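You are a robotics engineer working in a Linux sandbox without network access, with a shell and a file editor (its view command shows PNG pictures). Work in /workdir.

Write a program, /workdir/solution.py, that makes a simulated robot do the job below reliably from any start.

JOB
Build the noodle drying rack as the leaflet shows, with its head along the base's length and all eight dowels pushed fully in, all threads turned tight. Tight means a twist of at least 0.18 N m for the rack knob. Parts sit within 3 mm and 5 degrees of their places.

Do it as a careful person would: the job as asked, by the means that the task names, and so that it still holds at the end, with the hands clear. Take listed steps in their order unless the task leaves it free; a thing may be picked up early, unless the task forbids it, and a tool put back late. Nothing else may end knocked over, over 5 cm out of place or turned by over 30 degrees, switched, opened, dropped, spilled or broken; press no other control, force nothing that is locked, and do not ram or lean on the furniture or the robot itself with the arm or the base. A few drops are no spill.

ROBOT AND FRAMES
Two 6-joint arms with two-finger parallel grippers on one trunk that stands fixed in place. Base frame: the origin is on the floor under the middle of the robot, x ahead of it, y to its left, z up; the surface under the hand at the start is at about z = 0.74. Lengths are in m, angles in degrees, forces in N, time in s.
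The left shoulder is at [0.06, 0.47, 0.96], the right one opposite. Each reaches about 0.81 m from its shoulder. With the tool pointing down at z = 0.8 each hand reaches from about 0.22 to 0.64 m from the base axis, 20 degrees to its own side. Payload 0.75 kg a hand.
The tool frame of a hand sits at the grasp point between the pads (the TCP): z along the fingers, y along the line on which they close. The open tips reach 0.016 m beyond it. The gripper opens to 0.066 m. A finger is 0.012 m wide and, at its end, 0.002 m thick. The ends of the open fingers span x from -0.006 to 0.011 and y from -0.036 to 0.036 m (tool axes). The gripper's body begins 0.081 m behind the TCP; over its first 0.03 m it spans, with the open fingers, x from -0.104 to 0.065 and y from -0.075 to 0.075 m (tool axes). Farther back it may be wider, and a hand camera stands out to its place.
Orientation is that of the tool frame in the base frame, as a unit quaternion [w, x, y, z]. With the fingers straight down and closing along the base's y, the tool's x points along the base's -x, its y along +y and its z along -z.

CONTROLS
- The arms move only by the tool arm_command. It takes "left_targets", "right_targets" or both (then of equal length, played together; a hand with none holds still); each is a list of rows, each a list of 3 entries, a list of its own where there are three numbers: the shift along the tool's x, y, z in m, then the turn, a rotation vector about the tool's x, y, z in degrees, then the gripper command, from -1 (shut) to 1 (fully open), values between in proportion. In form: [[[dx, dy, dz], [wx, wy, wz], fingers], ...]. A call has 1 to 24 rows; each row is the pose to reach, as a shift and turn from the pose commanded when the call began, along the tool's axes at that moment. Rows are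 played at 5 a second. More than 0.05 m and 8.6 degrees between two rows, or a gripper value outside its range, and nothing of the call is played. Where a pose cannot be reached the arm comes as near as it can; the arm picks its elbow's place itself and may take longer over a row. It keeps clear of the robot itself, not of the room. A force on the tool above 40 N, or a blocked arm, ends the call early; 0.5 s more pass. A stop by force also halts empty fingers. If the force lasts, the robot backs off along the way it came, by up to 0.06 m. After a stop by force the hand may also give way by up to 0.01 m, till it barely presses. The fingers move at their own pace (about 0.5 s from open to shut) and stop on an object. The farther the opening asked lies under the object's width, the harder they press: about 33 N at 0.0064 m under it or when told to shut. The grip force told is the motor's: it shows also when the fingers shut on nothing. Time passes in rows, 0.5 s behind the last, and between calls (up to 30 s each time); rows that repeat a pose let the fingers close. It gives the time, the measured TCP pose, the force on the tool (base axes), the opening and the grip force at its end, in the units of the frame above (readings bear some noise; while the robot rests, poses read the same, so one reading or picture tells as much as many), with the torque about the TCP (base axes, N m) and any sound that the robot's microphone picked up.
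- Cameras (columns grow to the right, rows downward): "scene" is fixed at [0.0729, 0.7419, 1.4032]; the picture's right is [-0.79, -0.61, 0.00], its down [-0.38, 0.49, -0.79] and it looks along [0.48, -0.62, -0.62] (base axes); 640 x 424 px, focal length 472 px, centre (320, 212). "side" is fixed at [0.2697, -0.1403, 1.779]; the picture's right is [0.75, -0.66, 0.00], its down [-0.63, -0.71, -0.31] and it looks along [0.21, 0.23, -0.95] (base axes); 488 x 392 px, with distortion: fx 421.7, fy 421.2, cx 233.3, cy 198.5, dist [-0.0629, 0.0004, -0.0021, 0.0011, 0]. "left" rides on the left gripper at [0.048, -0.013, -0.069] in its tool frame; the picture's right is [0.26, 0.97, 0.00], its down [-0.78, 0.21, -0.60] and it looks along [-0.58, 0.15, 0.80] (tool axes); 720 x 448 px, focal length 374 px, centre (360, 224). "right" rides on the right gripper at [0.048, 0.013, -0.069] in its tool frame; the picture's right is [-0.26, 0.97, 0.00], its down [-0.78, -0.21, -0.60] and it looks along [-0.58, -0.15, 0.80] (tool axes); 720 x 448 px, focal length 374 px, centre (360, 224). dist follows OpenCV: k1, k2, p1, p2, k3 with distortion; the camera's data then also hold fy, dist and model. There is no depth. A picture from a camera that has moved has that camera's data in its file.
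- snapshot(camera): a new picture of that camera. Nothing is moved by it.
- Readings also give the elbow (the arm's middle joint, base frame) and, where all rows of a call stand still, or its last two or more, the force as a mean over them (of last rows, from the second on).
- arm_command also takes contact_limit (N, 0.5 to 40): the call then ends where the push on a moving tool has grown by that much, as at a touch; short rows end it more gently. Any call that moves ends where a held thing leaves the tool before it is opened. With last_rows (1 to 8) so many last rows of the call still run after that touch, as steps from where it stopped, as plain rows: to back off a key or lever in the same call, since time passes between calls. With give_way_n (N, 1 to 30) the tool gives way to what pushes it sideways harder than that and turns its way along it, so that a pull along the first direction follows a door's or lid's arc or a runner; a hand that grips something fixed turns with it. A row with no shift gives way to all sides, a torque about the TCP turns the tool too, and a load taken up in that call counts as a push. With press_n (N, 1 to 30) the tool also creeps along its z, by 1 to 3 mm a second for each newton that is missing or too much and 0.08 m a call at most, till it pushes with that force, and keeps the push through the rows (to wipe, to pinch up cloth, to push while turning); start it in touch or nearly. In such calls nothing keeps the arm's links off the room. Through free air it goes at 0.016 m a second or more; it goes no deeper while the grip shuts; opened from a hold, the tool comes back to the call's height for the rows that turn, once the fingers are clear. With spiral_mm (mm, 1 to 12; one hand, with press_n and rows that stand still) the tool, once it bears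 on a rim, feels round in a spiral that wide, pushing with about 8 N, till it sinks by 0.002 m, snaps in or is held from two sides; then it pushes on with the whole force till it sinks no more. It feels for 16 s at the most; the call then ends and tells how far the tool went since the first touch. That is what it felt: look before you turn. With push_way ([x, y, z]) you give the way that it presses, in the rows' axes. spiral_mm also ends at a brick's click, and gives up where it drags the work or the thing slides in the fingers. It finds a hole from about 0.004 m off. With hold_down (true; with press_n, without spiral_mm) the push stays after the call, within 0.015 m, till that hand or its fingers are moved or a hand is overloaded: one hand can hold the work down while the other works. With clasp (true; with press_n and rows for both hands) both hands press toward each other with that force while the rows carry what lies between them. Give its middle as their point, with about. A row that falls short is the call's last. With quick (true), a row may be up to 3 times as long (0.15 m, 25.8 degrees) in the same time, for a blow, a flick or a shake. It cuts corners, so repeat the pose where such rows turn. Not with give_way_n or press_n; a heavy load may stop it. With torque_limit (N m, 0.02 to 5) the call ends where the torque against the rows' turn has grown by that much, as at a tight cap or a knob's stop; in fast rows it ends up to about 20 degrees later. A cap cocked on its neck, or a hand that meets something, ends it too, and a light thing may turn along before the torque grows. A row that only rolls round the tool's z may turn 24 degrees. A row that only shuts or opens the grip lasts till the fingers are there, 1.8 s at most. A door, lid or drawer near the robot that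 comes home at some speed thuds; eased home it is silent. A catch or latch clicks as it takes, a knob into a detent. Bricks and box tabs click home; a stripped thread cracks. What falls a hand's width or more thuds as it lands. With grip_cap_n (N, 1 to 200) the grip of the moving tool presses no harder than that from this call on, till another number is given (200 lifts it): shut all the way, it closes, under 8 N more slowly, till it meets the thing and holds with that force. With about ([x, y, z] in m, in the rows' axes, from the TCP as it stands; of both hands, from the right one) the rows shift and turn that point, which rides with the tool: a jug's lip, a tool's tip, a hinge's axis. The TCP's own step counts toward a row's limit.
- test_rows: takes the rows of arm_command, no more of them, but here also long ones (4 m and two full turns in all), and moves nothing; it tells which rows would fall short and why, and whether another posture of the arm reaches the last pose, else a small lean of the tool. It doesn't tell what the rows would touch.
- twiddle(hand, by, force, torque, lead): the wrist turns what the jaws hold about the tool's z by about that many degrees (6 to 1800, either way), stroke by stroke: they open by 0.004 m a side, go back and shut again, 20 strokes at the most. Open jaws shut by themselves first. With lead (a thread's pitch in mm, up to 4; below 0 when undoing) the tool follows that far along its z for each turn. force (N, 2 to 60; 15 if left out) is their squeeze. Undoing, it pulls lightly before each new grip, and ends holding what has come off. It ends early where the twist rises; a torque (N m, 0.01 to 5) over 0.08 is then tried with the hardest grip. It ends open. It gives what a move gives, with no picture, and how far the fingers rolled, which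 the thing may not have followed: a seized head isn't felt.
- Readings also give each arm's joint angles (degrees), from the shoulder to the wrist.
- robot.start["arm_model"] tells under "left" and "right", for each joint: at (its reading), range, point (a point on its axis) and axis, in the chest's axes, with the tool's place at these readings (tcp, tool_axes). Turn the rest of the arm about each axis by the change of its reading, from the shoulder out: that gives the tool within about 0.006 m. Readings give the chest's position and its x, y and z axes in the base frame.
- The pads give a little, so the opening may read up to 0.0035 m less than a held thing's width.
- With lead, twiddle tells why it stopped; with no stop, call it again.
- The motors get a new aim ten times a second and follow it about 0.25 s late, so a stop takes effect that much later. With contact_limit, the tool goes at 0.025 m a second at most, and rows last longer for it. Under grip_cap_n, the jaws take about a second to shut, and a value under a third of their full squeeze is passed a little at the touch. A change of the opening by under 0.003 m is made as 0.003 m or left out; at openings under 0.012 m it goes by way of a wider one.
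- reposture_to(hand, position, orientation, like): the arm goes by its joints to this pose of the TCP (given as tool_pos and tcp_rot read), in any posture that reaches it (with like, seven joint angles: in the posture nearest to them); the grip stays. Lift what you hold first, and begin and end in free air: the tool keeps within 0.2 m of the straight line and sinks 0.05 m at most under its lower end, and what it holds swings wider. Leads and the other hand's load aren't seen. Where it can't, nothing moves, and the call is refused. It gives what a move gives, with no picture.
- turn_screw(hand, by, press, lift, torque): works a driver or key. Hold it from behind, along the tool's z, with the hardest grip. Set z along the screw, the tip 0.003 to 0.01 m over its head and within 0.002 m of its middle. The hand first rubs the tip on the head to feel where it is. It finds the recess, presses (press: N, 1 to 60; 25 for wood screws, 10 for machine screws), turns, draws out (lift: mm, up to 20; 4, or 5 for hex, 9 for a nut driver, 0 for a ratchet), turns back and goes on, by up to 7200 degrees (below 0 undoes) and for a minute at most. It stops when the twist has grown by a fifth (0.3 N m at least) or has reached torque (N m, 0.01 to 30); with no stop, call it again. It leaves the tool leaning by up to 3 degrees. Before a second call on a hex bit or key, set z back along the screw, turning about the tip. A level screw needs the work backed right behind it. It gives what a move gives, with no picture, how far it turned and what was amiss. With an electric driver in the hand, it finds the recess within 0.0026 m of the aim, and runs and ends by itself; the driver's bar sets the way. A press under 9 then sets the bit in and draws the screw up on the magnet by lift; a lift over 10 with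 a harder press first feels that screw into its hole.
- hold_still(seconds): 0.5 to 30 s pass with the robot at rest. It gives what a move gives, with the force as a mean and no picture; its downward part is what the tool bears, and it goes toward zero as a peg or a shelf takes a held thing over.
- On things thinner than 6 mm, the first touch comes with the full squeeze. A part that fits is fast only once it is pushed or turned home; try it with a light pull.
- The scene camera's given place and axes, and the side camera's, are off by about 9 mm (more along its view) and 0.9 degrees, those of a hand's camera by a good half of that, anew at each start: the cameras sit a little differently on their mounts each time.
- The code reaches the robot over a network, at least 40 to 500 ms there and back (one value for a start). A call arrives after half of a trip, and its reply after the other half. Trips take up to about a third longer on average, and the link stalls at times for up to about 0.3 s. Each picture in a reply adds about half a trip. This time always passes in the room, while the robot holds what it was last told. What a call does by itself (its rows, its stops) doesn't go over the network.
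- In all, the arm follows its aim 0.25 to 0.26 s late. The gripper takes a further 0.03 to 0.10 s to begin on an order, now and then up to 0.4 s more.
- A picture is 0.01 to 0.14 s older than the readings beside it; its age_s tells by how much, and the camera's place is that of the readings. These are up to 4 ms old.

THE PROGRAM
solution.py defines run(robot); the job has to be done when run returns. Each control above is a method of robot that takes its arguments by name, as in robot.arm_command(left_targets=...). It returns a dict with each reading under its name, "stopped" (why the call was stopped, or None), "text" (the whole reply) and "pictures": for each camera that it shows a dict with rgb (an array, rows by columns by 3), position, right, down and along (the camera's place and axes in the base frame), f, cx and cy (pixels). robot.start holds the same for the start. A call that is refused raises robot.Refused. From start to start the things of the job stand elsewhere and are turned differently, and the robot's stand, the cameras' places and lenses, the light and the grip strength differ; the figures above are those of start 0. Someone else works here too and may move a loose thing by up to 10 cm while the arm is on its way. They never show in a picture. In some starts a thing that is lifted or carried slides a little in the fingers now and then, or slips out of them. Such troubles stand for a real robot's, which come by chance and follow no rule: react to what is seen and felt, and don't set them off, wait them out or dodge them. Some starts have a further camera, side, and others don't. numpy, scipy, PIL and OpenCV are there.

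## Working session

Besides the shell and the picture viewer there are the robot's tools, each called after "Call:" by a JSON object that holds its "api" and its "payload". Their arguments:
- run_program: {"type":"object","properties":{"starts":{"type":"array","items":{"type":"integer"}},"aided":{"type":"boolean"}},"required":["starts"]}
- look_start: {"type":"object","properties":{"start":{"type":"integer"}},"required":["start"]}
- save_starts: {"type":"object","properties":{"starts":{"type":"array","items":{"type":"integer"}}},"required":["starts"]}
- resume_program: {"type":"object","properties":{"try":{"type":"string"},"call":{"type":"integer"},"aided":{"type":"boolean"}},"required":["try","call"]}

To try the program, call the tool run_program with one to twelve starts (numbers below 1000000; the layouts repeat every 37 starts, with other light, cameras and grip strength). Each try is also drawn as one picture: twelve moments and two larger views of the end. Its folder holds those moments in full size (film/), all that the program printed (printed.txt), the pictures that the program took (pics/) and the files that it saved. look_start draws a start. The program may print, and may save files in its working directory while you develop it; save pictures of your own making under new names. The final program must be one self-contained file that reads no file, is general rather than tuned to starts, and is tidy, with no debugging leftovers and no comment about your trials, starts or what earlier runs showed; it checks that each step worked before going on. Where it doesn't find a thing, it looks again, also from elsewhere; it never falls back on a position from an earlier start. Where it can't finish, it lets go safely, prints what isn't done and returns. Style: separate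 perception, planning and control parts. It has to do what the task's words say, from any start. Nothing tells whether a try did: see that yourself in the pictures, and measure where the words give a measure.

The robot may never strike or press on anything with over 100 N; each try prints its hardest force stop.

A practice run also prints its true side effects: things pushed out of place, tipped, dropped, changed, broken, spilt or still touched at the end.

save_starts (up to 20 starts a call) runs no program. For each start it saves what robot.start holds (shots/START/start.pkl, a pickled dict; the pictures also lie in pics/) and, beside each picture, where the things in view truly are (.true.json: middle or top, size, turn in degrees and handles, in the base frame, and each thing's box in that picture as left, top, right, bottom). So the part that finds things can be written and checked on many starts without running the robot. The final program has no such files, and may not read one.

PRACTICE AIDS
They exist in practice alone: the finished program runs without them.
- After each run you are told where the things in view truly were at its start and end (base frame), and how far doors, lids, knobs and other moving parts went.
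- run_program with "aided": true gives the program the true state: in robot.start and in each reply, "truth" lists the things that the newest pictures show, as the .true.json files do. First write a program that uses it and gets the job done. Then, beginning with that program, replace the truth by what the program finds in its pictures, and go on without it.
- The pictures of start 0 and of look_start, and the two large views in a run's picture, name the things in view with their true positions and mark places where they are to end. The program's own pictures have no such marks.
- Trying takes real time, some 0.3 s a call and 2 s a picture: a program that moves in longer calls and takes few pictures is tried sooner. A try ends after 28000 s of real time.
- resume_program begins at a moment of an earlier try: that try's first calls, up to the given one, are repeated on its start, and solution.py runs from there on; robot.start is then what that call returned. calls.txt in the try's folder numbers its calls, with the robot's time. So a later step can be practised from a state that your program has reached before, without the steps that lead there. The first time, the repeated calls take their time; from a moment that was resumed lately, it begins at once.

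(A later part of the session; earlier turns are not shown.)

```bash
cd /workdir/dev/src; cat a_geometry.py b_models.py
```

```text
"""Builds the noodle drying rack: post into base, head onto post, knob, eight dowels.

Lengths are in metres and angles in degrees; a pose is a 4 x 4 matrix in the robot's base frame.
The parts of the program: geometry, models, perception, planning, control and the job itself.
"""
from itertools import product

import cv2
import numpy as np
from scipy.optimize import least_squares
from scipy.sparse.csgraph import dijkstra
from scipy.spatial import ConvexHull
from scipy.spatial.transform import Rotation

# ================================================================================ geometry

EX, EY, EZ = np.eye(3)
TABLE_Z = 0.74


class Trouble(Exception):
    """A step did not work out."""


def norm(v):
    return np.linalg.norm(v, axis=-1)


def unit(v):
    v = np.asarray(v, float)
    return v / np.maximum(norm(v), 1e-12)[..., None]


def dot(a, b):
    return (a * b).sum(-1)


def wrap(angle, period=360.0):
    return (angle + period / 2) % period - period / 2


def grid(*axes):
    """All combinations of the values, one flat array for each axis."""
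    return [a.ravel() for a in np.meshgrid(*axes, indexing='ij')]


def rot(vector):
    return Rotation.from_rotvec(np.array(vector, float), degrees=True).as_matrix()


def rotvec(matrix):
    return Rotation.from_matrix(np.array(matrix)).as_rotvec(degrees=True)


def spin(axis, degrees):
    """Rotation matrices about a coordinate axis (0, 1 or 2)."""
    c, s = np.cos(np.radians(degrees)), np.sin(np.radians(degrees))
    i, j = (axis + 1) % 3, (axis + 2) % 3
    R = np.zeros(np.shape(c) + (3, 3))
    R[..., axis, axis] = 1
    R[..., i, i], R[..., i, j], R[..., j, i], R[..., j, j] = c, -s, s, c
    return R


def pose(R=np.eye(3), p=(0, 0, 0)):
    R, p = np.asarray(R, float), np.asarray(p, float)
    T = np.zeros(np.broadcast_shapes(R.shape[:-2], p.shape[:-1]) + (4, 4))
    T[..., :3, :3], T[..., :3, 3], T[..., 3, 3] = R, p, 1
    return T


inv = np.linalg.inv


def apply(T, points):
    points = np.asarray(points, float)
    if points.ndim == 1:
        return T[..., :3, :3] @ points + T[..., :3, 3]
    return points @ np.swapaxes(T[..., :3, :3], -1, -2) + T[..., None, :3, 3]


def shifted(T, by):
    return pose(T[..., :3, :3], T[..., :3, 3] + by)


def nudged(T, x):
    """T shifted by x[:3] and turned about its own origin by x[3:], in its parent's axes."""
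    return pose(rot(x[..., 3:]) @ T[..., :3, :3], T[..., :3, 3] + x[..., :3])


def difference(T, T0):
    """The x for which nudged(T0, x) is T."""
    turn = rotvec(T[..., :3, :3] @ np.swapaxes(T0[..., :3, :3], -1, -2))
    return np.concatenate([T[..., :3, 3] - T0[..., :3, 3], turn], -1)


def level(x, y, z, yaw):
    return pose(spin(2, yaw), np.stack(np.broadcast_arrays(x, y, z), -1))


def bearing(v):
    return np.degrees(np.arctan2(v[..., 1], v[..., 0]))


def yaw_of(T):
    return bearing(T[..., :3, 0])


def angle_between(a, b):
    return np.degrees(np.arccos(np.clip(dot(unit(a), unit(b)), -1, 1)))


def hand_axes(heading, tilt, lean=0.0):
    """Tool axes with the camera facing `heading`, the fingers raised by `tilt` from straight
    down toward that heading, and the whole leant about the level line of the heading."""
    return spin(2, heading) @ spin(0, lean) @ spin(1, -np.asarray(tilt)) @ np.diag([-1.0, 1.0, -1.0])


# ================================================================================ models

PINE, WALNUT, RED, DARK, OTHER = range(5)
CORNER, TUBE, MOUTH = range(3)
SIGNS = np.array(list(product((-1, 1), repeat=3)))


def ring(axis, count):
    """Unit vectors around a coordinate axis."""
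    return spin(np.abs(axis).argmax(), np.arange(count) * 360 / count) @ np.roll(np.abs(axis), 1)


class Shape:
    """A rigid thing: convex solids, and sample points on the edges that a camera can find.
    An edge sample holds its place, its direction, the normals of its two faces, the radius of
    its rounding, its kind and its material."""

    def __init__(self, name, spacing=0.004):
        self.name, self.spacing = name, spacing
        self.solids, self.boxes, self.edges = [], [], np.zeros((0, 15))

    def solid(self, corners, material):
        corners = np.asarray(corners, float)
        self.solids.append((np.unique(ConvexHull(corners).equations.round(7), axis=0), material))
        self.boxes.append((corners.min(0), corners.max(0)))
        return self

    def add_edges(self, points, *fields):
        fields = [np.broadcast_to(field, points.shape) for field in fields]
        self.edges = np.vstack([self.edges, np.hstack([points] + fields)])

    def line(self, a, b, *fields):
        count = max(3, int(norm(b - a) / self.spacing))
        self.add_edges(a + np.outer((np.arange(count) + 0.5) / count, b - a), unit(b - a), *fields)

    def box(self, centre, size, material, rounding=0.0, hidden=()):
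        """`hidden` lists the faces whose edges are left out."""
        centre, half = np.array(centre, float), np.array(size) / 2
        for k, a, b in product(range(3), (-1, 1), (-1, 1)):
            along, n1, n2 = np.roll(np.eye(3), -k, 0) * [[1], [a], [b]]
            if all(max(n1 @ face, n2 @ face) < 0.5 for face in hidden):
                middle, reach = centre + (n1 + n2) * (half - rounding), along * (half - 0.0015)
                self.line(middle - reach, middle + reach, n1, n2, (rounding, CORNER, material))
        return self.solid(centre + SIGNS * half, material)

    def rod(self, centre, axis, length, radius, material, rounding=0.0, hidden=()):
        ends = [np.array(centre) + side * axis * length / 2 for side in (-1, 1)]
        if material != OTHER:
            self.line(ends[0] + axis * rounding, ends[1] - axis * rounding, axis, axis, (radius, TUBE, material))
            for end, out in zip(ends, (-axis, axis)):
                if all(out @ face < 0.5 for face in hidden):
                    N = ring(axis, int(12 + 1500 * radius))
                    self.add_edges(end - out * rounding + N * (radius - rounding), np.cross(axis, N), out, N,
                                   (rounding, CORNER, material))
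        return self.solid(np.vstack([end + radius * ring(axis, 12) for end in ends]), material)

    def bore(self, centre, axis, radius, material):
        N = ring(axis, 16)
        self.add_edges(centre + N * radius, np.cross(axis, N), axis, -N, (0, MOUTH, material))
        return self

    def mortise(self, centre, axis, side, material):
        for n in ring(axis, 4):
            middle, reach = centre + n * side / 2, np.cross(axis, n) * (side / 2 - 0.001)
            self.line(middle - reach, middle + reach, axis, -n, (0, MOUTH, material))
        return self

    def cast(self, origin, rays):
        """How far each ray runs till it meets the shape, and the material that it meets."""
        nearest, met = np.full(len(rays), np.inf), np.full(len(rays), -1)
        for planes, material in self.solids:
            slope = rays @ planes[:, :3].T
            t = -(planes[:, :3] @ origin + planes[:, 3]) / np.where(slope == 0, 1e-12, slope)
            enter, leave = np.where(slope < 0, t, -np.inf).max(1), np.where(slope < 0, np.inf, t).min(1)
            hit = (0 < enter) & (enter < np.minimum(leave, nearest))
            nearest[hit], met[hit] = enter[hit], material
        return nearest, met

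    def balls(self):
        """Small spheres (x, y, z, radius) that fill the shape."""
        out = []
        for low, high in self.boxes:
            radius = (high - low).min() / 2
            axes = [np.linspace(a + radius, b - radius, int(np.ceil((b - a - 2 * radius) / 0.02 - 0.01)) + 1)
                    for a, b in zip(low, high)]
            out.append(np.column_stack(grid(*axes, [radius * 1.15])))
        return np.vstack(out)


# Each part has its origin in its middle and its length along x; as it lies on the table, z is up.
HOLES_ALONG_HEAD = (0.088, 0.036, -0.036, -0.088)
HEAD_HALF_WIDTH, HOLE_DEPTH = 0.026, 0.024
DOWEL_HALF, DOWEL_RADIUS = 0.08, 0.006
DOWELS_ON_REST = pose(p=[(0, y, 0.013) for y in (-0.057, -0.019, 0.019, 0.057)])

BASE = Shape('base').box((0, 0, 0.0016), (0.2, 0.16, 0.0308), PINE).mortise(0.017 * EZ, EZ, 0.0228, PINE)
POST = Shape('post', 0.003).box((-0.0085, 0, 0), (0.165, 0.03, 0.03), PINE, 0.001)
POST.box((-0.104, 0, 0), (0.026, 0.022, 0.022), PINE, 0.001, [EX])
POST.box((0.0885, 0, 0), (0.029, 0.018, 0.018), PINE, 0.001, [-EX])
POST.rod((0.11, 0, 0), EX, 0.014, 0.0025, OTHER)
HEAD = Shape('head').box((0, 0, 0), (0.212, 0.052, 0.03), WALNUT)
for face in (-1, 1):
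    HEAD.mortise(face * 0.015 * EZ, face * EZ, 0.0184, WALNUT)
    for along in HOLES_ALONG_HEAD:
        HEAD.bore(along * EX + face * HEAD_HALF_WIDTH * EY, face * EY, 0.0061, WALNUT)
KNOB = Shape('knob', 0.002).rod((0, 0, 0.003), EZ, 0.02, 0.0175, RED, 0.002)
KNOB.rod((0, 0, -0.0115), EZ, 0.003, 0.016, RED)
DOWEL = Shape('dowel').rod((0, 0, 0), EX, 2 * DOWEL_HALF, DOWEL_RADIUS, PINE, 0.001)
REST = Shape('dowel rest').box((0, 0, -0.008), (0.12, 0.152, 0.006), WALNUT)
for face in (-1, 1):
    REST.box((face * 0.054, 0, 0.0035), (0.012, 0.152, 0.017), WALNUT, hidden=[-EZ])
LEAFLET = Shape('leaflet')
for height in np.arange(0, 0.265, 0.038):
    LEAFLET.solid(np.array([(0.5 * height, -0.21, height), (0.2, 0.21, height + 0.038)])[
        (SIGNS > 0) * 1, range(3)], OTHER)

MIDDLE_HEIGHT = {BASE: 0.017, POST: 0.015, HEAD: 0.015, KNOB: 0.013, DOWEL: 0.006, REST: 0.011, LEAFLET: 0.0}
POST_ON_BASE = pose(spin(1, -90), (0, 0, 0.108))
HEAD_ON_POST = pose(spin(1, 90), (0.089, 0, 0))
KNOB_ON_STUD = pose(spin(1, 90), (0.123, 0, 0))

FULL_GAP = 0.066
CAMERA_MOUNT = {'left': pose(rot([-31.161, -23.981, 72.430]), [0.0479, -0.0127, -0.0693]),
                'right': pose(rot([-25.673, -33.408, 100.795]), [0.0479, 0.0127, -0.0693])}


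def finger_corners(gap, back):
    """The corners of both fingers' sections, so far back from the tips."""
    xs = (0.0088 + 0.204 * back, -0.001 - 0.363 * back)
    ys = (gap / 2, gap / 2 + 0.002 + 0.428 * back)
    return np.array([[(x, side * y, 0.016 - back) for x in xs for y in ys] for side in (-1, 1)])


def hand_shape(gap):
    """What a hand hides from a camera."""
    hand = Shape('hand').solid((-0.02, 0, -0.14) + SIGNS * (0.085, 0.075, 0.055), DARK)
    for corners in np.hstack([finger_corners(gap, 0), finger_corners(gap, 0.097)]):
        hand.solid(corners, DARK)
    return hand


def hand_balls(gap, side):
    """Spheres (x, y, z, radius) that cover a hand."""
    balls = [(0, 0, z, 0.04) for z in (-0.19, -0.16, -0.125)]
    balls += [(0, y, -0.102, 0.025) for y in (-0.058, -0.028, 0.028, 0.058)]
    balls += [(-0.045, 0, -0.115, 0.028), (-0.082, 0, -0.105, 0.03),
              (0.053, CAMERA_MOUNT[side][1, 3], -0.079, 0.025)]
    for back in (0.001, 0.009, 0.019, 0.031, 0.045, 0.062, 0.08):
        for corners in finger_corners(gap, back)[:, :3]:
            inward = unit(corners.mean(0) - corners)
            radius = 0.001 + 0.09 * back
            balls += [(*centre, radius) for centre in corners + inward * radius]
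    return np.array(balls)


class Thing:
    """A shape at a pose; while an arm holds it, it rides with that arm's tool."""

    def __init__(self, shape, T):
        self.shape, self.name = shape, shape.name
        self.holder, self.local = None, T

    @property
    def T(self):
        return self.local if self.holder is None else self.holder.tool() @ self.local

    @T.setter
    def T(self, T):
        self.local = T if self.holder is None else inv(self.holder.tool()) @ T

    def hand_over(self, holder):
        T = self.T
        self.holder = holder
        self.T = T
```

```bash
cd /workdir/dev/src; cat c_vision.py d_survey.py
```

```text
# ================================================================================ perception

TABLE, WOOD = 4, 5
OUTLINE, CREASE, SHADOWED = range(3)


def soft(x):
    """A smooth step from 0 to 1."""
    return 0.5 + 0.5 * np.tanh(x / 2)


def materials(rgb):
    """How much each colour looks like PINE, WALNUT, RED, DARK, TABLE and any WOOD."""
    L = np.log(rgb + 8)
    warm, yellow, bright = L[..., 0] - L[..., 1], L[..., 1] - L[..., 2], rgb.max(-1)
    table = soft((0.15 * yellow - 0.053 - warm) / 0.015) * soft((yellow - 0.1) / 0.02) * soft((bright - 36) / 4)
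    red = soft((warm - yellow - 0.25) / 0.04)
    wood = soft((warm - 0.165) / 0.015) * soft((yellow - 0.2) / 0.02) * (1 - red)
    pine = soft((yellow - warm - 0.08) / 0.03)
    dark = soft((55 - bright) / 5) * soft((0.15 - warm) / 0.02) * (1 - table)
    return np.stack([wood * pine, wood * (1 - pine), red, dark, table, wood], -1)


class Camera:
    """A hand's camera. Its colour cast is evened out by the green of the table."""

    def __init__(self, arm):
        self.arm, self.casts = arm, []

    def view(self):
        picture = self.arm.picture()
        sample = np.log(cv2.blur(picture['rgb'].astype(np.float32), (5, 5))[::4, ::4].reshape(-1, 3) + 8)
        green = sample[(sample[:, 0] < sample[:, 1] - 0.03) & (sample[:, 2] < sample[:, 1] - 0.11)
                       & (sample[:, 1] > 4.2)]
        if len(green) > 0.08 * len(sample):
            self.casts.append(np.median(green - green[:, 1:2], 0) - (-0.125, 0, -0.22))
        return View(self.arm, picture, np.median(self.casts or [np.zeros(3)], 0))


class View:
    """A picture, with the camera's pose as the arm's calibration gives it."""

    def __init__(self, arm, picture, cast):
        self.rgb = np.maximum((picture['rgb'] + 8.0) * np.exp(-cast) - 8, 0).astype(np.float32)
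        self.f, self.centre = picture['f'], np.array([picture['cx'], picture['cy']]) - 0.5
        self.size = np.array(self.rgb.shape[1::-1])
        self.arm, self.motors, self.hand = arm, arm.motors(), hand_shape(arm.gap())
        self.looks = materials(cv2.GaussianBlur(self.rgb, (0, 0), 0.8)).astype(np.float32)
        self.relocate()

    def relocate(self):
        self.T = self.arm.kin.forward(self.motors + self.arm.offsets) @ self.arm.mount

    def own_hand(self):
        return [(self.hand, self.T @ inv(self.arm.mount))]

    def project(self, points):
        local = (points - self.T[:3, 3]) @ self.T[:3, :3]
        return self.centre + self.f * local[..., :2] / np.maximum(local[..., 2:], 1e-3)

    def rays(self, uv):
        return np.c_[(uv - self.centre) / self.f, np.ones(len(uv))] @ self.T[:3, :3].T

    def within(self, uv, border=3):
        return ((uv > border) & (uv < self.size - 1 - border)).all(-1)

    def sample(self, uv, image=None):
        uv = uv.astype(np.float32)
        return cv2.remap(self.rgb if image is None else image, uv[..., 0], uv[..., 1], cv2.INTER_LINEAR,
                         borderMode=cv2.BORDER_REPLICATE)

    def material_map(self, material, blur):
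        return cv2.GaussianBlur(np.ascontiguousarray(self.looks[..., material]), (0, 0), blur)

    def shows(self, points, scene=()):
        """Which points lie in the picture with nothing in front of them."""
        eye = self.T[:3, 3]
        return (self.within(self.project(points)) & ((points - eye) @ self.T[:3, 2] > 0.02)
                & (cast([*scene, *self.own_hand()], eye, unit(points - eye))[0] > norm(points - eye) - 0.004))


def cast(scene, origin, rays):
    """How far each ray runs till it meets one of the (shape, pose) pairs, and the material met."""
    nearest, met = np.full(len(rays), np.inf), np.full(len(rays), -1)
    for shape, T in scene:
        t, material = shape.cast((origin - T[:3, 3]) @ T[:3, :3], rays @ T[:3, :3])
        nearer = t < nearest
        nearest[nearer], met[nearer] = t[nearer], material[nearer]
    return nearest, met


def visible_edges(view, shape, T, scene, border=3):
    """The edge points that the view should show: their places, their outward normals in the
    picture, what kind of edge each makes there, their material and the material beyond."""
    E, eye = shape.edges, view.T[:3, 3]
    E = np.vstack([E, E[E[:, 13] == TUBE] * np.r_[np.ones(12), -1, 1, 1]])
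    points, (along, n1, n2) = apply(T, E[:, :3]), (E[:, i:i + 3] @ T[:3, :3].T for i in (3, 6, 9))
    rounding, kind, material = E[:, 12], E[:, 13], E[:, 14].astype(int)
    back = unit(eye - points)
    facing1, facing2 = dot(n1, back), dot(n2, back)
    outward = unit(np.cross(along, back))
    outward *= np.select([kind == TUBE, kind == MOUTH], [np.sign(rounding), np.sign(dot(outward, n2))],
                         np.sign(dot(outward, n1 + n2) + 1e-9))[:, None]
    crease = (kind == CORNER) & (facing1 > 0.12) & (facing2 > 0.12)
    points = points + np.abs(rounding)[:, None] * np.where(crease[:, None], unit(n1 + n2), outward)
    shown = crease | (kind == TUBE) | np.where(kind == MOUTH, facing1 > 0.25, facing1 * facing2 < 0)
    uv, depth = view.project(points), (points - eye) @ view.T[:3, 2]
    shown &= view.within(uv, border) & (depth > 0.02) & (np.abs(dot(along, back)) < 0.985)
    points, uv, depth = points[shown], uv[shown], depth[shown]
    normals = unit(view.project(points + 1e-4 * along[shown]) - uv)[:, ::-1] * (-1, 1)
    normals *= np.sign(dot(normals, view.project(points + 1e-4 * outward[shown]) - uv))[:, None]
    scene = scene + view.own_hand()
    inner = cast(scene, eye, view.rays(uv - 2 * normals))
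    outer = cast(scene, eye, view.rays(uv + 2.5 * normals))
    material, kind = material[shown], kind[shown]
    free = (inner[0] > depth - 0.012) & (outer[0] > depth - 0.012) & (inner[1] == material)
    mode = np.select([kind == MOUTH, crease[shown] | (outer[1] == material)], [SHADOWED, CREASE], OUTLINE)
    return points[free], normals[free], mode[free], material[free], outer[1][free]


def find_edges(view, uv, normals, mode, material, beyond, reach):
    """How far along its normal the best matching edge lies from each point, and how sure that is."""
    rows, tangents = np.arange(len(uv)), normals[:, None, ::-1] * (-1, 1)

    def profiles(steps):
        return sum(view.sample(uv[:, None] + steps[..., None] * normals[:, None] + side * tangents)
                   for side in (-1.5, 0, 1.5)) / 3

    def inner(values):
        return (values[:, 1:-7] + values[:, 2:-6]) / 2

    def outer(values):
        return (values[:, 6:-2] + values[:, 7:-1]) / 2

    step = max(1.0, reach / 12)
    steps = np.arange(-np.ceil(reach / step) - 4, np.ceil(reach / step) + 5) * step
    colours = profiles(steps[None])
    looks, L = materials(colours), np.log(colours + 8)
    own = looks[rows, :, np.where((material == RED) | np.isin(beyond, (PINE, WALNUT)) & (mode == OUTLINE),
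                                  material, WOOD)]
    change = L[:, 5:-3] - L[:, 3:-5]
    strength = np.sqrt(change.mean(-1) ** 2 + 6 * (change[..., 0] - change[..., 1]) ** 2
                       + 2 * (change[..., 1] - change[..., 2]) ** 2)
    darker = inner(L.mean(-1)) - outer(L.mean(-1))
    unhidden = 1 - outer(looks[..., DARK]) * (beyond != DARK)[:, None]
    score = strength / (strength + 0.12) * np.choose(mode[:, None], [
        np.clip(inner(own) - outer(own), 0, 1) * unhidden,
        inner(own) * outer(own) * np.clip(np.abs(darker) / 0.15, 0, 1) * (reach <= 4),
        inner(own) * np.clip(darker / 0.25, 0, 1) * (change.mean(-1) < 0)])
    best = (score * np.exp(-0.5 * (steps[4:-4] / reach) ** 2)).argmax(1)
    fine = steps[4:-4][best, None] + np.arange(-8, 9) * step / 2
    colours = profiles(fine)
    slope = dot(colours[:, 2:] - colours[:, :-2], unit(colours[:, 12:15].mean(1) - colours[:, 2:5].mean(1))[:, None])
    peak = slope[:, 4:-4].argmax(1) + 4
    weights = np.clip(slope - slope[rows, peak, None] / 2, 1e-6, None) * (np.abs(np.arange(15) - peak[:, None]) <= 3)
    return dot(weights, fine[:, 1:-1]) / weights.sum(1), score[rows, best]


def doubt(metres, degrees, axes=np.eye(3)):
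    """A covariance for nudges of a pose, from standard deviations along and about some axes."""
    R = np.kron(np.eye(2), axes)
    return R @ np.diag(np.r_[np.broadcast_to(metres, 3), np.broadcast_to(degrees, 3)] ** 2) @ R.T


class Body:
    """A thing's pose while it is being fitted: what was expected and what the pictures say."""

    def __init__(self, shape, expected, covariance):
        self.shape, self.expected, self.information = shape, expected, inv(covariance)
        self.T, self.covariance = expected, covariance
        self.matched = self.shown = 0

    def confirmed(self, least=12, share=0.55):
        return self.matched >= max(least, share * self.shown)


def fit(views, bodies, scenery=(), reaches=(12, 12, 6, 4, 3, 3)):
    """Moves the bodies till their edges lie on those in the pictures. The first view is the
    reference; the others may give a little, as two arms never quite agree."""
    givers = [Body(None, view.T, doubt(0.002, 0.3) * (1 if i else 1e-6)) for i, view in enumerate(views)]
    unknowns = givers + list(bodies)
    for reach in reaches:
        scene = [(body.shape, body.T) for body in bodies] + list(scenery)
        matches = []
        for (i, view), (j, body) in product(enumerate(views), enumerate(bodies, len(views))):
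            points, normals, mode, *kinds = visible_edges(view, body.shape, body.T, scene)
            if len(points):
                uv = view.project(points)
                offset, sureness = find_edges(view, uv, normals, mode, *kinds, reach)
                weight = np.clip((sureness - 0.15) / 0.4, 0, 1) * np.where(mode == CREASE, 0.3, 1)
                matches.append((i, j, apply(inv(body.T), points), uv + normals * offset[:, None], normals,
                                weight, mode != CREASE))
        for scale in np.maximum(reach / np.arange(3, 7), 0.7):
            H, g = np.zeros((len(unknowns), 6, len(unknowns), 6)), np.zeros((len(unknowns), 6))
            for i, unknown in enumerate(unknowns):
                H[i, :, i] = unknown.information
                g[i] = unknown.information @ difference(unknown.expected, unknown.T)
                unknown.matched = unknown.shown = 0
            for i, j, local, found, normals, weight, telling in matches:
                view, body = views[i], unknowns[j]
                points = apply(body.T, local)
                seen = apply(inv(view.T), points)
                miss = dot(found - view.project(points), normals)
                push = (np.c_[normals, -dot(normals, seen[:, :2]) / seen[:, 2]] * view.f / seen[:, 2:]) @ view.T[:3, :3].T
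                J = {k: sign * np.c_[push, np.radians(np.cross(points - T[:3, 3], push))]
                     for k, sign, T in ((i, -1, view.T), (j, 1, body.T))}
                robust = weight / (1 + (miss / scale) ** 2) ** 2 / (2 * scale) ** 2
                for a in J:
                    g[a] += J[a].T @ (robust * miss)
                    for b in J:
                        H[a, :, b] += (J[a].T * robust) @ J[b]
                body.matched += (telling & (weight > 0.2) & (np.abs(miss) < 1.5)).sum()
                body.shown += telling.sum()
            covariance = inv(H.reshape(g.size, g.size))
            for i, (unknown, x) in enumerate(zip(unknowns, (covariance @ g.ravel()).reshape(-1, 6))):
                unknown.T, unknown.covariance = nudged(unknown.T, x), covariance[6 * i:6 * i + 6, 6 * i:6 * i + 6]
            for view, giver in zip(views, givers):
                view.T = giver.T
    for view, giver in zip(views, givers):
        view.T = giver.expected
    return matches


def search(views, shape, expected, covariance, scenery=()):
    """A rough pose, within the given doubt, at which the shape's outline suits the pictures."""
    random = np.random.default_rng(0)
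    mean, spread, information = np.zeros(6), covariance, inv(covariance)
    for blur in (10, 7, 5, 3.5, 2.5, 2):
        T = nudged(expected, mean)
        tries = random.multivariate_normal(mean, spread, 1200, method='eigh')
        poses = nudged(expected, tries)
        score = -0.15 * dot(tries @ information, tries)
        for view in views:
            points, normals, mode, material, beyond = visible_edges(view, shape, T, [(shape, T), *scenery], -60)
            for look, chosen in ((material[:1], (material == RED) | np.isin(beyond, (PINE, WALNUT))),
                                 ([WOOD], (material != RED) & ~np.isin(beyond, (PINE, WALNUT)))):
                k = np.flatnonzero(chosen & (mode == OUTLINE))[::1 + len(points) // 100]
                if len(k):
                    uv = view.project(apply(poses, apply(inv(T), points[k])))
                    image = view.material_map(look[0], blur / 2)
                    beside = view.sample(uv + blur * normals[k], image + 0.7 * view.material_map(DARK, blur / 2))
                    step = view.sample(uv - blur * normals[k], image) - beside
                    score += (np.maximum(step, 0) * view.within(uv)).sum(1)
        elite = tries[np.argsort(-score)[:25]]
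        mean, spread = elite[:8].mean(0), 1.5 * np.cov(elite.T) + 0.002 * covariance
    return nudged(expected, mean)


CELL = 0.004
MAP_X, MAP_Y = np.arange(0.2, 0.95, CELL), np.arange(-0.68, 0.68, CELL)
PROBE_HEIGHTS = {BASE: (0.005, 0.032), POST: (0.005, 0.025), HEAD: (0.003, 0.028), KNOB: (0.004, 0.02),
                 DOWEL: (0.004, 0.008), REST: (0.002, 0.006), LEAFLET: (0.002, 0.006)}


def ground_plan(views, shape, scenery):
    """For each cell of the table: 1 where the shape's material stands, -1 where the table is bare."""
    total, weights = 0, 0.3
    for view in views:
        filled, bare, weight = 1, 0, 1
        for height in PROBE_HEIGHTS[shape]:
            points = np.column_stack(grid(MAP_X, MAP_Y, [TABLE_Z + height]))
            uv = view.project(points).reshape(len(MAP_X), -1, 2)
            looks = {i: view.sample(uv, view.material_map(i, 0.5)).ravel() for i in (TABLE, DARK, WOOD, RED)}
            paper = 1 - sum(looks.values())
            filled = np.minimum(filled, {KNOB: looks[RED], LEAFLET: paper}.get(shape, looks[WOOD]))
            bare = np.maximum(bare, looks[TABLE])
            inside = view.within(uv).ravel()
            inside[inside] = view.shows(points[inside], scenery)
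            weight = weight * inside
        away = points - view.T[:3, 3]
        weight = weight * (0.5 * np.abs(away[:, 2]) / dot(away, away)) ** 2 * 4
        total, weights = total + weight * (filled - bare), weights + weight
    return (total / weights).reshape(len(MAP_X), -1).astype(np.float32)


def footprint_template(shape, yaw):
    """Weights that add up what lies under a shape's footprint and take off what lies around it."""
    half = max(norm(corner[:2]) for box in shape.boxes for corner in box) + 0.02
    steps = np.arange(-int(half / CELL), int(half / CELL) + 1) * CELL
    points = (np.column_stack(grid(steps, steps, [0])) @ spin(2, yaw))[:, :2]
    outside = np.min([np.maximum(low[:2] - points, points - high[:2]).max(1) for low, high in shape.boxes], 0)
    inner, outer = np.clip(-outside / CELL + 0.3, 0, 1), (outside > 0.003) & (outside < 0.016)
    return (inner / inner.sum() - outer / outer.sum()).reshape(len(steps), -1).astype(np.float32) / 2


def likely_poses(views, shape, scenery=(), count=3, least=0.45):
    """The best places for a shape on the table, each with its score."""
    plan = ground_plan(views, shape, scenery)
    yaws = {KNOB: [0], LEAFLET: np.arange(-40, 41, 4)}.get(shape, np.arange(0, 180, 4))
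    scores = np.array([cv2.filter2D(plan, -1, footprint_template(shape, yaw), borderType=cv2.BORDER_CONSTANT)
                       for yaw in yaws])
    best, turn, found = scores.max(0), scores.argmax(0), []
    while len(found) < count and best.max() > least:
        i, j = np.unravel_index(best.argmax(), best.shape)
        found.append((best[i, j], level(MAP_X[i], MAP_Y[j], TABLE_Z + MIDDLE_HEIGHT[shape], yaws[turn[i, j]])))
        best[np.hypot(*np.meshgrid(MAP_Y - MAP_Y[j], MAP_X - MAP_X[i])) < (0.025 if shape is DOWEL else 0.07)] = -1
    return found


def lying_doubt(metres, degrees):
    return doubt((metres, metres, 0.0015), (0.4, 0.4, degrees))


def fit_lying(views, shape, T, scenery, loaded=False):
    """Fits a shape that lies on the table near a pose; a loaded rest is fitted with its dowels."""
    body = Body(shape, T, lying_doubt(0.008, 0.01 if shape is KNOB else 5))
    bodies = [body] + [Body(DOWEL, T @ place, doubt((0.008, 0.008, 0.0015), (0.01, 0.4, 5), T[:3, :3]))
                       for place in DOWELS_ON_REST if loaded]
    fit(views, bodies, scenery, reaches=(12, 8, 6, 4, 3, 3))
    return bodies


def best_views(views, T, scenery, count=4):
    """The views that show the most of what lies around a pose, from near by."""
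    points = T[:3, 3] + SIGNS * (0.05, 0.05, 0) + 0.02 * EZ
    worth = np.array([view.shows(points, scenery).mean() / norm(view.T[:3, 3] - T[:3, 3]) ** 2 for view in views])
    return [views[i] for i in np.argsort(-worth)[:count] if worth[i] > 0]


def identify(views, shape, scenery=(), count=1, loaded=False):
    """Up to `count` things of a shape that lie on the table; each is a list of fitted bodies."""
    found = []
    for _, T in likely_poses(views, shape, scenery, count + 2):
        nearest = best_views(views, T, scenery)
        turns = {POST: (0, 180), REST: (0, 90)}.get(shape, (0,))
        fits = [fit_lying(nearest, shape, T @ pose(spin(2, turn)), scenery, loaded) for turn in turns]
        bodies = max(fits, key=lambda bodies: sum(2 * body.matched - body.shown for body in bodies))
        if bodies[0].confirmed() and len(found) < count:
            found.append(bodies)
    return found


class Sighting:
    """A thing's pose as one picture shows it, for calibration."""

    def __init__(self, view, thing, scenery, metres, degrees):
        swing = np.eye(6)
        swing[:3, 3:] = np.radians(np.cross(np.eye(3), thing.T[:3, 3] - view.T[:3, 3])).T
        spread = swing @ doubt(metres, degrees) @ swing.T
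        body = Body(thing.shape, thing.T, swing @ doubt(0.015, 3) @ swing.T)
        if metres > 0.002:
            body.T = search([view], thing.shape, thing.T, spread, scenery)
        fit([view], [body], scenery, reaches=(12, 6, 4, 3, 3) if metres > 0.002 else (4, 3, 3))
        self.view, self.thing, self.good = view, thing, body.confirmed(40, 0.7)
        self.seen = inv(view.T) @ body.T
        self.whiten = inv(np.linalg.cholesky(body.covariance + swing @ doubt(0.0003, 0.07) @ swing.T))


def calibrate(arms, sightings):
    """Finds the joints' offsets, the cameras' mounts and the poses of the sighted things that
    make all sightings agree. Returns how far each sighting is off, in standard deviations."""
    things = list(dict.fromkeys(sighting.thing for sighting in sightings))
    starts = np.array([thing.T for thing in things])
    by_arm = np.array([arms.index(sighting.view.arm) for sighting in sightings])
    of_thing = [things.index(sighting.thing) for sighting in sightings]
    motors, seen, whiten = (np.array(values) for values in zip(*[
        (sighting.view.motors, sighting.seen, sighting.whiten) for sighting in sightings]))
    scales = np.r_[np.tile([2.5] * 6 + [0.004] * 3 + [0.35] * 3, len(arms)), np.tile([0.05, 0.05, 10], len(things))]

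    def unpack(x):
        of_arms, of_things = np.split(x * scales, [12 * len(arms)])
        nudges = np.insert(of_things.reshape(-1, 3), [2, 2, 2], 0, 1)
        return [(y[:6], nudged(CAMERA_MOUNT[arm.side], y[6:]))
                for arm, y in zip(arms, of_arms.reshape(-1, 12))], nudged(starts, nudges)

    def misses(x):
        models, poses = unpack(x)
        cameras = np.array([arm.kin.forward(motors + offsets) @ mount for arm, (offsets, mount) in zip(arms, models)])
        off = difference(cameras[by_arm, range(len(seen))] @ seen, poses[of_thing])
        return (whiten @ off[..., None])[..., 0]

    x, weights = np.zeros(len(scales)), np.full(len(seen), 0.3)
    for tolerance in (20, 10, 5, 4, 4):
        x = least_squares(lambda x: np.r_[(misses(x) * weights[:, None]).ravel(), x], x, method='lm', max_nfev=600).x
        weights = 1 / (1 + (norm(misses(x)) / tolerance) ** 2)
    models, poses = unpack(x)
    for arm, (offsets, mount) in zip(arms, models):
        arm.offsets, arm.mount = offsets, mount
    for thing, T in zip(things, poses):
        thing.T = T
    return norm(misses(x))
```

```bash
cd /workdir/dev/src; cat e_planning.py f_control.py
```

```text
# ================================================================================ planning

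class Kinematics:
    """A six-joint arm with a spherical wrist, measured from the robot's arm model."""
    USED = [0, 1, 3, 4, 5, 6]
    STRAIGHTEST_ELBOW = 19.0

    def __init__(self, start, side):
        model = start['arm_model'][side]
        chest = np.array(start['chest position'])
        points = np.array(model['point'])[self.USED] + chest
        upper = points[2] - points[1]
        self.shoulder = points[1]
        self.sense = np.sign(model['axis'][0][2])
        self.upper, self.fore = norm(upper), norm(points[4] - points[2])
        self.hand = norm(np.array(model['tcp']) + chest - points[4])
        ahead = spin(2, self.sense * model['at'][0]) @ EX
        self.crank = np.degrees(np.arctan2(upper @ ahead, upper[2])) - model['at'][1]
        self.limits = np.array(model['range'], float)[self.USED]
        self.limits[2] = self.STRAIGHTEST_ELBOW, 150.0

    def chain(self, q):
        """The tool's pose, the elbow and the wrist."""
        q = np.moveaxis(np.asarray(q, float), -1, 0)
        waist = spin(2, self.sense * q[0])
        elbow = self.shoulder + self.upper * (waist @ spin(1, q[1] + self.crank))[..., 2]
        R = waist @ spin(1, q[1] + q[2])
        wrist = elbow + self.fore * R[..., 2]
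        R = R @ spin(2, self.sense * q[3]) @ spin(1, q[4]) @ spin(2, self.sense * q[5])
        return pose(R, wrist + self.hand * R[..., 2]), elbow, wrist

    def forward(self, q):
        return self.chain(q)[0]

    def inverse(self, T, near=np.zeros(6)):
        """Joint angles for tool poses, with the wrist turned as `near` has it. For a pose that
        is too far the arm is stretched straight, which lies outside the limits."""
        w = T[..., :3, 3] - self.hand * T[..., :3, 2] - self.shoulder
        cosine = np.clip((dot(w, w) - self.upper ** 2 - self.fore ** 2) / (2 * self.upper * self.fore), -1, 1)
        bend = np.arccos(cosine)
        lift = np.arctan2(norm(w[..., :2]), w[..., 2]) - np.arctan2(
            self.fore * np.sin(bend), self.upper + self.fore * cosine)
        M = np.swapaxes(spin(2, bearing(w)) @ spin(1, np.degrees(lift + bend)), -1, -2) @ T[..., :3, :3]
        twist = wrap(self.sense * bearing(M[..., :2, 2]) - near[3])
        flip = np.abs(twist) > 90
        roll = self.sense * bearing(M[..., 2, :2] * [-1, 1]) + 180 * flip
        return np.stack([self.sense * bearing(w), np.degrees(lift) - self.crank, np.degrees(bend) + self.crank,
                         near[3] + wrap(twist, 180), angle_between(M[..., 2], EZ) * np.where(flip, -1, 1),
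                         near[5] + wrap(roll - near[5])], -1)

    def room(self, q):
        """Degrees left to the nearest joint limit."""
        return np.minimum(q - self.limits[:, 0], self.limits[:, 1] - q).min(-1)

    def strain(self, q):
        """A cost that grows toward a stretched elbow, a straight wrist and the joint limits."""
        room = self.room(q)
        short = [(50 - q[..., 2]) / 15, (22 - np.abs(q[..., 4])) / 10, (15 - room) / 10,
                 (np.abs(q[..., 3]) - 60) / 20, (np.abs(q[..., 5]) - 110) / 50]
        return np.where(room > 2, (np.maximum(short, 0) ** 2).sum(0), np.inf)

    def jacobian(self, q):
        """The TCP's shift and turn (six columns) for a degree of each joint (six rows)."""
        return difference(self.forward(q + 0.01 * np.eye(6)), self.forward(q)) / 0.01

    def overhang(self, q):
        """A measure of the weight that the shoulder bears."""
        T, elbow, wrist = self.chain(q)
        out = spin(2, self.sense * q[0]) @ EX
        return (0.85 * elbow + 0.95 * wrist + 0.45 * T[:3, 3] - 2.25 * self.shoulder) @ out

    def balls(self, q, carried):
        """The centres and radii of spheres that cover the arm and the spheres that its tool carries."""
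        T, elbow, wrist = self.chain(q)
        links = [self.shoulder + (elbow - self.shoulder) * s for s in (0.6, 0.8, 1)]
        links += [elbow + (wrist - elbow) * s for s in (0.17, 0.34, 0.51, 0.68, 0.85)]
        radii = np.r_[[0.065] * 3, [0.045] * 5, carried[:, 3]]
        return np.concatenate([np.stack(links, -2), apply(T, carried[:, :3])], -2), radii


DECK = ((-0.5, -0.7, 0.0), (0.19, 0.7, 0.85))
PILLAR = ((-0.5, -0.2, 0.0), (0.0, 0.2, 2.0))
SIDE_BOUNDS = [((-1, 0.73, 0), (2, 2, 2)), ((-1, -2, 0), (2, -0.73, 2))]


class Clearance:
    """Tells for joint angles how far an arm, with its load, stays from everything else."""

    def __init__(self, arm, world, gap=None, loaded=True, spare=(), alone=False):
        self.kin = arm.kin
        self.carried = self.cover(arm, world, gap, loaded)
        boxes = [(np.eye(4), box) for box in (DECK, PILLAR, *SIDE_BOUNDS, *world.keep_out)]
        boxes += [(inv(thing.T), box) for thing in world.things
                  if thing.holder is None and thing not in spare for box in thing.shape.boxes]
        self.frames = np.array([frame for frame, _ in boxes])
        corners = np.array([box for _, box in boxes], float)
        self.centres, self.halves = corners.mean(1), (corners[:, 1] - corners[:, 0]) / 2
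        other = world.other(arm)
        self.other = None if alone else other.kin.balls(other.joints(), self.cover(other, world, None, True))

    @staticmethod
    def cover(arm, world, gap, loaded):
        balls = [hand_balls(arm.gap() if gap is None else gap, arm.side)]
        for thing in world.things:
            if loaded and thing.holder is arm:
                load = thing.shape.balls()
                balls.append(np.c_[apply(thing.local, load[:, :3]), load[:, 3]])
        return np.vstack(balls)

    def __call__(self, q):
        centres, radii = self.kin.balls(np.atleast_2d(q), self.carried)
        free = centres[..., 2] - TABLE_Z
        points = centres.reshape(-1, 3)
        for frame, centre, half in zip(self.frames, self.centres, self.halves):
            beyond = np.maximum(np.abs(apply(frame, points) - centre) - half, 0)
            free = np.minimum(free, np.sqrt(np.einsum('ij,ij->i', beyond, beyond)).reshape(free.shape))
        if self.other is not None:
            others, sizes = self.other
            squared = dot(points, points)[:, None] - 2 * points @ others.T + dot(others, others)
            apart = (np.sqrt(np.maximum(squared, 0)) - sizes).min(1) - 0.012
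            free = np.minimum(free, apart.reshape(free.shape))
        return (free - radii).min(-1)


def rate(arm, poses, clearance=None, least=0.002, wanted=0.01):
    """A cost for each tool pose; infinite where the arm cannot take it or would touch something."""
    q = arm.kin.inverse(poses.reshape(-1, 4, 4))
    cost = arm.kin.strain(q - arm.offsets)
    usable = np.flatnonzero(np.isfinite(cost)) if clearance else []
    for i in range(0, len(usable), 200):
        k = usable[i:i + 200]
        free = clearance(q[k])
        cost[k] += np.where(free < least, np.inf, 2 * np.maximum(wanted - free, 0) / (wanted - least))
    return cost.reshape(poses.shape[:-2])


SWEEP_PER_DEGREE = np.radians([0.75, 0.75, 0.5, 0.22, 0.28, 0.13])


def plan_route(arm, clearance, goal, wanted=0.025):
    """Corner postures of a free way to the goal, found in a lazily checked road map."""
    start = arm.joints()
    ends = np.minimum(clearance([start, goal]) - 0.003, wanted)

    def free(q):
        near_ends = [end + 0.12 * norm((q - at) * SWEEP_PER_DEGREE) for end, at in zip(ends, (start, goal))]
        return clearance(q) > np.minimum(np.minimum(*near_ends), wanted)

    def passable(a, b):
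        return free(np.linspace(a, b, int(norm((b - a) * SWEEP_PER_DEGREE) / 0.012) + 2)).all()

    if passable(start, goal):
        return [goal]
    random = np.random.default_rng(0)
    for count in (120, 500):
        along = np.clip(random.uniform(-0.3, 1.3, (count, 1)), 0, 1)
        nodes = start + (goal - start) * along + random.uniform(0.1, 1.2, (count, 1)) * random.normal(
            (0, -12, 0, 0, 0, 0), (18, 15, 20, 15, 20, 15), (count, 6))
        nodes = np.vstack([start, goal, nodes[(arm.kin.room(nodes - arm.offsets) > 5) & free(nodes)]])
        lengths = norm((nodes[:, None] - nodes) * SWEEP_PER_DEGREE) + 0.05
        checked = set()
        for _ in range(2 * count):
            before = dijkstra(lengths, indices=1, return_predecessors=True)[1]
            if before[0] < 0:
                break
            way = [0]
            while way[-1] != 1:
                way.append(before[way[-1]])
            for a, b in zip(way, way[1:]):
                if (a, b) not in checked and not passable(nodes[a], nodes[b]):
                    lengths[a, b] = lengths[b, a] = 0
                    break
                checked.add((a, b))
            else:
                return list(nodes[way[1:]])
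    raise Trouble(f'the {arm.side} arm finds no free way')


def view_poses(arm, centre, heading, dip, distance, angle, lean):
    """Tool poses from which the hand's camera sees a point, `angle` off the fingers' direction."""
    R = hand_axes(heading, 90 - dip - angle, lean)
    sight = unit(spin(1, -angle) @ EZ - 8 * arm.mount[1, 3] * EY)
    offset = sight * np.asarray(distance)[..., None] + arm.mount[:3, 3]
    return pose(R, centre - (R @ offset[..., None])[..., 0])


def plan_calibration_views(arm, world, centre, count):
    """Postures that look at a point and differ from one another as much as they can."""
    poses = view_poses(arm, centre, *grid(np.arange(-100, 101, 20), (40, 55, 70, 85), (0.24, 0.3, 0.36),
                                          (18, 26), (-25, 0, 25)))
    poses = poses[rate(arm, poses, Clearance(arm, world), 0.03, 0.04) < 1.5]
    if not len(poses):
        raise Trouble(f'the {arm.side} hand finds no place to look from')
    q = arm.kin.inverse(poses)
    apart = norm((q[:, None] - q) / (0.5, 0.7, 1, 1, 1, 2))
    chosen = [apart.mean(1).argmin()]
    while len(chosen) < count:
        chosen.append(apart[chosen].min(0).argmax())
    order = [chosen.pop(0)]
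    while chosen:
        order.append(chosen.pop(apart[order[-1], chosen].argmin()))
    return q[order]


def park_posture(arm):
    return np.array([arm.kin.sense * np.sign(arm.kin.shoulder[1]) * 8, -25, 105, 0, 85, 0])


# ================================================================================ control

class Stopped(Trouble):
    """The robot ended a move early."""


class Link:
    """Passes calls to the robot and keeps its latest readings."""

    def __init__(self, robot):
        self.robot, self.readings = robot, robot.start

    def call(self, name, **arguments):
        try:
            reply = getattr(self.robot, name)(**arguments)
        except self.robot.Refused as refusal:
            raise Trouble(f'the robot refused {name}: {refusal}') from refusal
        if 'left_tool_pos' in reply:
            self.readings = reply
        return reply


class Friction:
    """How far a joint's aim must lead the joint: the middle and half the width of its dead band,
    which a Kalman filter keeps up to date."""

    def __init__(self, kin):
        self.kin = kin
        self.band = np.zeros((6, 2))
        self.doubt = np.array([np.diag(d) ** 2 for d in zip((0.1, 0.3, 0.3, 0.2, 0.2, 0.2),
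                                                            (0.05, 0.2, 0.1, 0.06, 0.06, 0.06))])

    def lead(self, q, way):
        """`way` tells for each joint which way it is to move, from -1 to 1."""
        overhang = self.kin.overhang(q)
        middle = self.band[:, 0] + (0, 0.4 - 1.3 * overhang, 0, 0, 0, 0)
        half = self.band[:, 1] + (0.13, 0.55 + 0.65 * overhang, 0.4, 0.17, 0.2, 0.15)
        return middle + way * half

    def learn(self, way, short, travelled):
        self.doubt[:, 0, 0] += min(0.03 + 0.005 * travelled, 0.2) ** 2
        self.doubt[:, 1, 1] += min(0.005 + 0.001 * travelled, 0.04) ** 2
        seen = np.c_[np.ones(6), way]
        spread = (self.doubt @ seen[..., None])[..., 0]
        noise = np.array([0.06, 0.09, 0.14, 0.15, 0.18, 0.18]) ** 2
        gain = spread * (np.abs(way) / (dot(seen, spread) + noise))[:, None]
        self.band += gain * np.clip(short, -0.7, 0.7)[:, None]
        self.band = np.clip(self.band, (-1.2, -0.3), (1.2, 0.4))
        self.doubt -= gain[:, :, None] * spread[:, None, :]


class Arm:
    """One arm. Joint angles and poses are the calibrated ones, unless they are called motor
    angles or aims."""

    def __init__(self, link, side):
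        self.link, self.side = link, side
        self.kin = Kinematics(link.robot.start, side)
        self.friction = Friction(self.kin)
        self.offsets, self.mount = np.zeros(6), CAMERA_MOUNT[side]
        self.opening, self.aim = FULL_GAP, None

    def reading(self, name):
        return self.link.readings[f'{self.side}_{name}']

    def motors(self):
        told = np.array(self.reading('joint angles'))[Kinematics.USED]
        w, x, y, z = self.reading('tcp_rot')
        fine = self.kin.inverse(pose(Rotation.from_quat([x, y, z, w]).as_matrix(), self.reading('tool_pos')), told)
        return fine if np.abs(fine - told).max() < 1 else told

    def joints(self):
        return self.motors() + self.offsets

    def tool(self):
        return self.kin.forward(self.joints())

    def gap(self):
        return self.reading('finger_gap')

    def picture(self):
        return self.link.call('snapshot', camera=self.side)['pictures'][self.side]

    def solve(self, T, near=None):
        q = self.kin.inverse(T, self.joints() if near is None else near)
        if self.kin.room(q - self.offsets) < -2:
            raise Trouble(f'the {self.side} arm cannot reach a pose that it needs')
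        return q

    def anchor(self):
        """Rows count from the commanded pose, which no reading tells: this sets it."""
        aim = self.motors() + self.friction.lead(self.joints(), 0)
        T = self.kin.forward(aim)
        x, y, z, w = Rotation.from_matrix(T[:3, :3]).as_quat().tolist()
        self.link.call('reposture_to', hand=self.side, position=T[:3, 3].tolist(), orientation=[w, x, y, z],
                       like=np.insert(aim, 2, 0).tolist())
        self.aim = aim

    def spaced(self, aims):
        """The aims, with more between them where a row would be too long."""
        out, last = [], self.aim
        for aim in aims:
            for count in range(1, 200):
                steps = np.linspace(last, aim, count + 1)
                d = difference(self.kin.forward(steps[1:]), self.kin.forward(steps[:-1]))
                only_roll = np.abs(aim - last)[:5].max() < 1e-6
                turn = np.abs(aim - last).max() / count / 22 if only_roll else max(
                    norm(d[:, 3:]).max() / 8, np.abs(aim - last).max() / count / 12)
                if norm(d[:, :3]).max() < 0.042 and turn < 1:
                    break
            out += list(steps[1:])
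            last = aim
        return out

    def rows(self, aims):
        steps = inv(self.kin.forward(self.aim)) @ self.kin.forward(aims)
        fingers = float(np.clip(2 * self.opening / FULL_GAP - 1, -1, 1))
        return [[D[:3, 3].tolist(), rotvec(D[:3, :3]).tolist(), fingers] for D in steps]

    def send(self, aims, **options):
        aims = self.spaced(aims)
        for i in range(0, len(aims), 24):
            part = aims[i:i + 24]
            reply = self.link.call('arm_command', **{f'{self.side}_targets': self.rows(part)}, **options)
            self.aim = part[-1]
            if reply['stopped']:
                self.anchor()
                raise Stopped(f"the {self.side} arm stopped: {reply['stopped']}")

    def follow(self, path, in_touch=False, pause=0):
        """Moves through joint angles, then eases the aim so that the joints rest at the last."""
        before = last = self.joints()
        way, aims = np.zeros(6), []
        for q in path:
            moved = np.abs(q - last) > 0.03
            way, last = np.where(moved, np.sign(q - last), way), np.where(moved, q, last)
            aims += [q - self.offsets + self.friction.lead(q, way)] * (1 + pause)
        eased = path[-1] - self.offsets + self.friction.lead(path[-1], 0.3 * way)
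        self.send(aims + [aims[-1]] * (3 - pause) + [eased])
        short = path[-1] - self.joints()
        if not in_touch and np.abs(short).max() < 2:
            self.friction.learn(way, short, np.abs(path[-1] - before).max())

    def straight(self, T, step=0.02):
        """Joint angles along the straight way to a pose."""
        q, here = self.joints(), self.tool()
        d = difference(T, here)
        count = int(max(norm(d[:3]) / step, norm(d[3:]) / min(6, 300 * step))) + 1
        path = []
        for i in range(count):
            q = self.solve(nudged(here, d * (i + 1) / count), q)
            path.append(q)
        return path

    def glide(self, T, step=0.02, in_touch=False):
        self.follow(self.straight(T, step), in_touch)

    def set_opening(self, opening):
        self.opening = opening
        self.send([self.aim] * 3)
```

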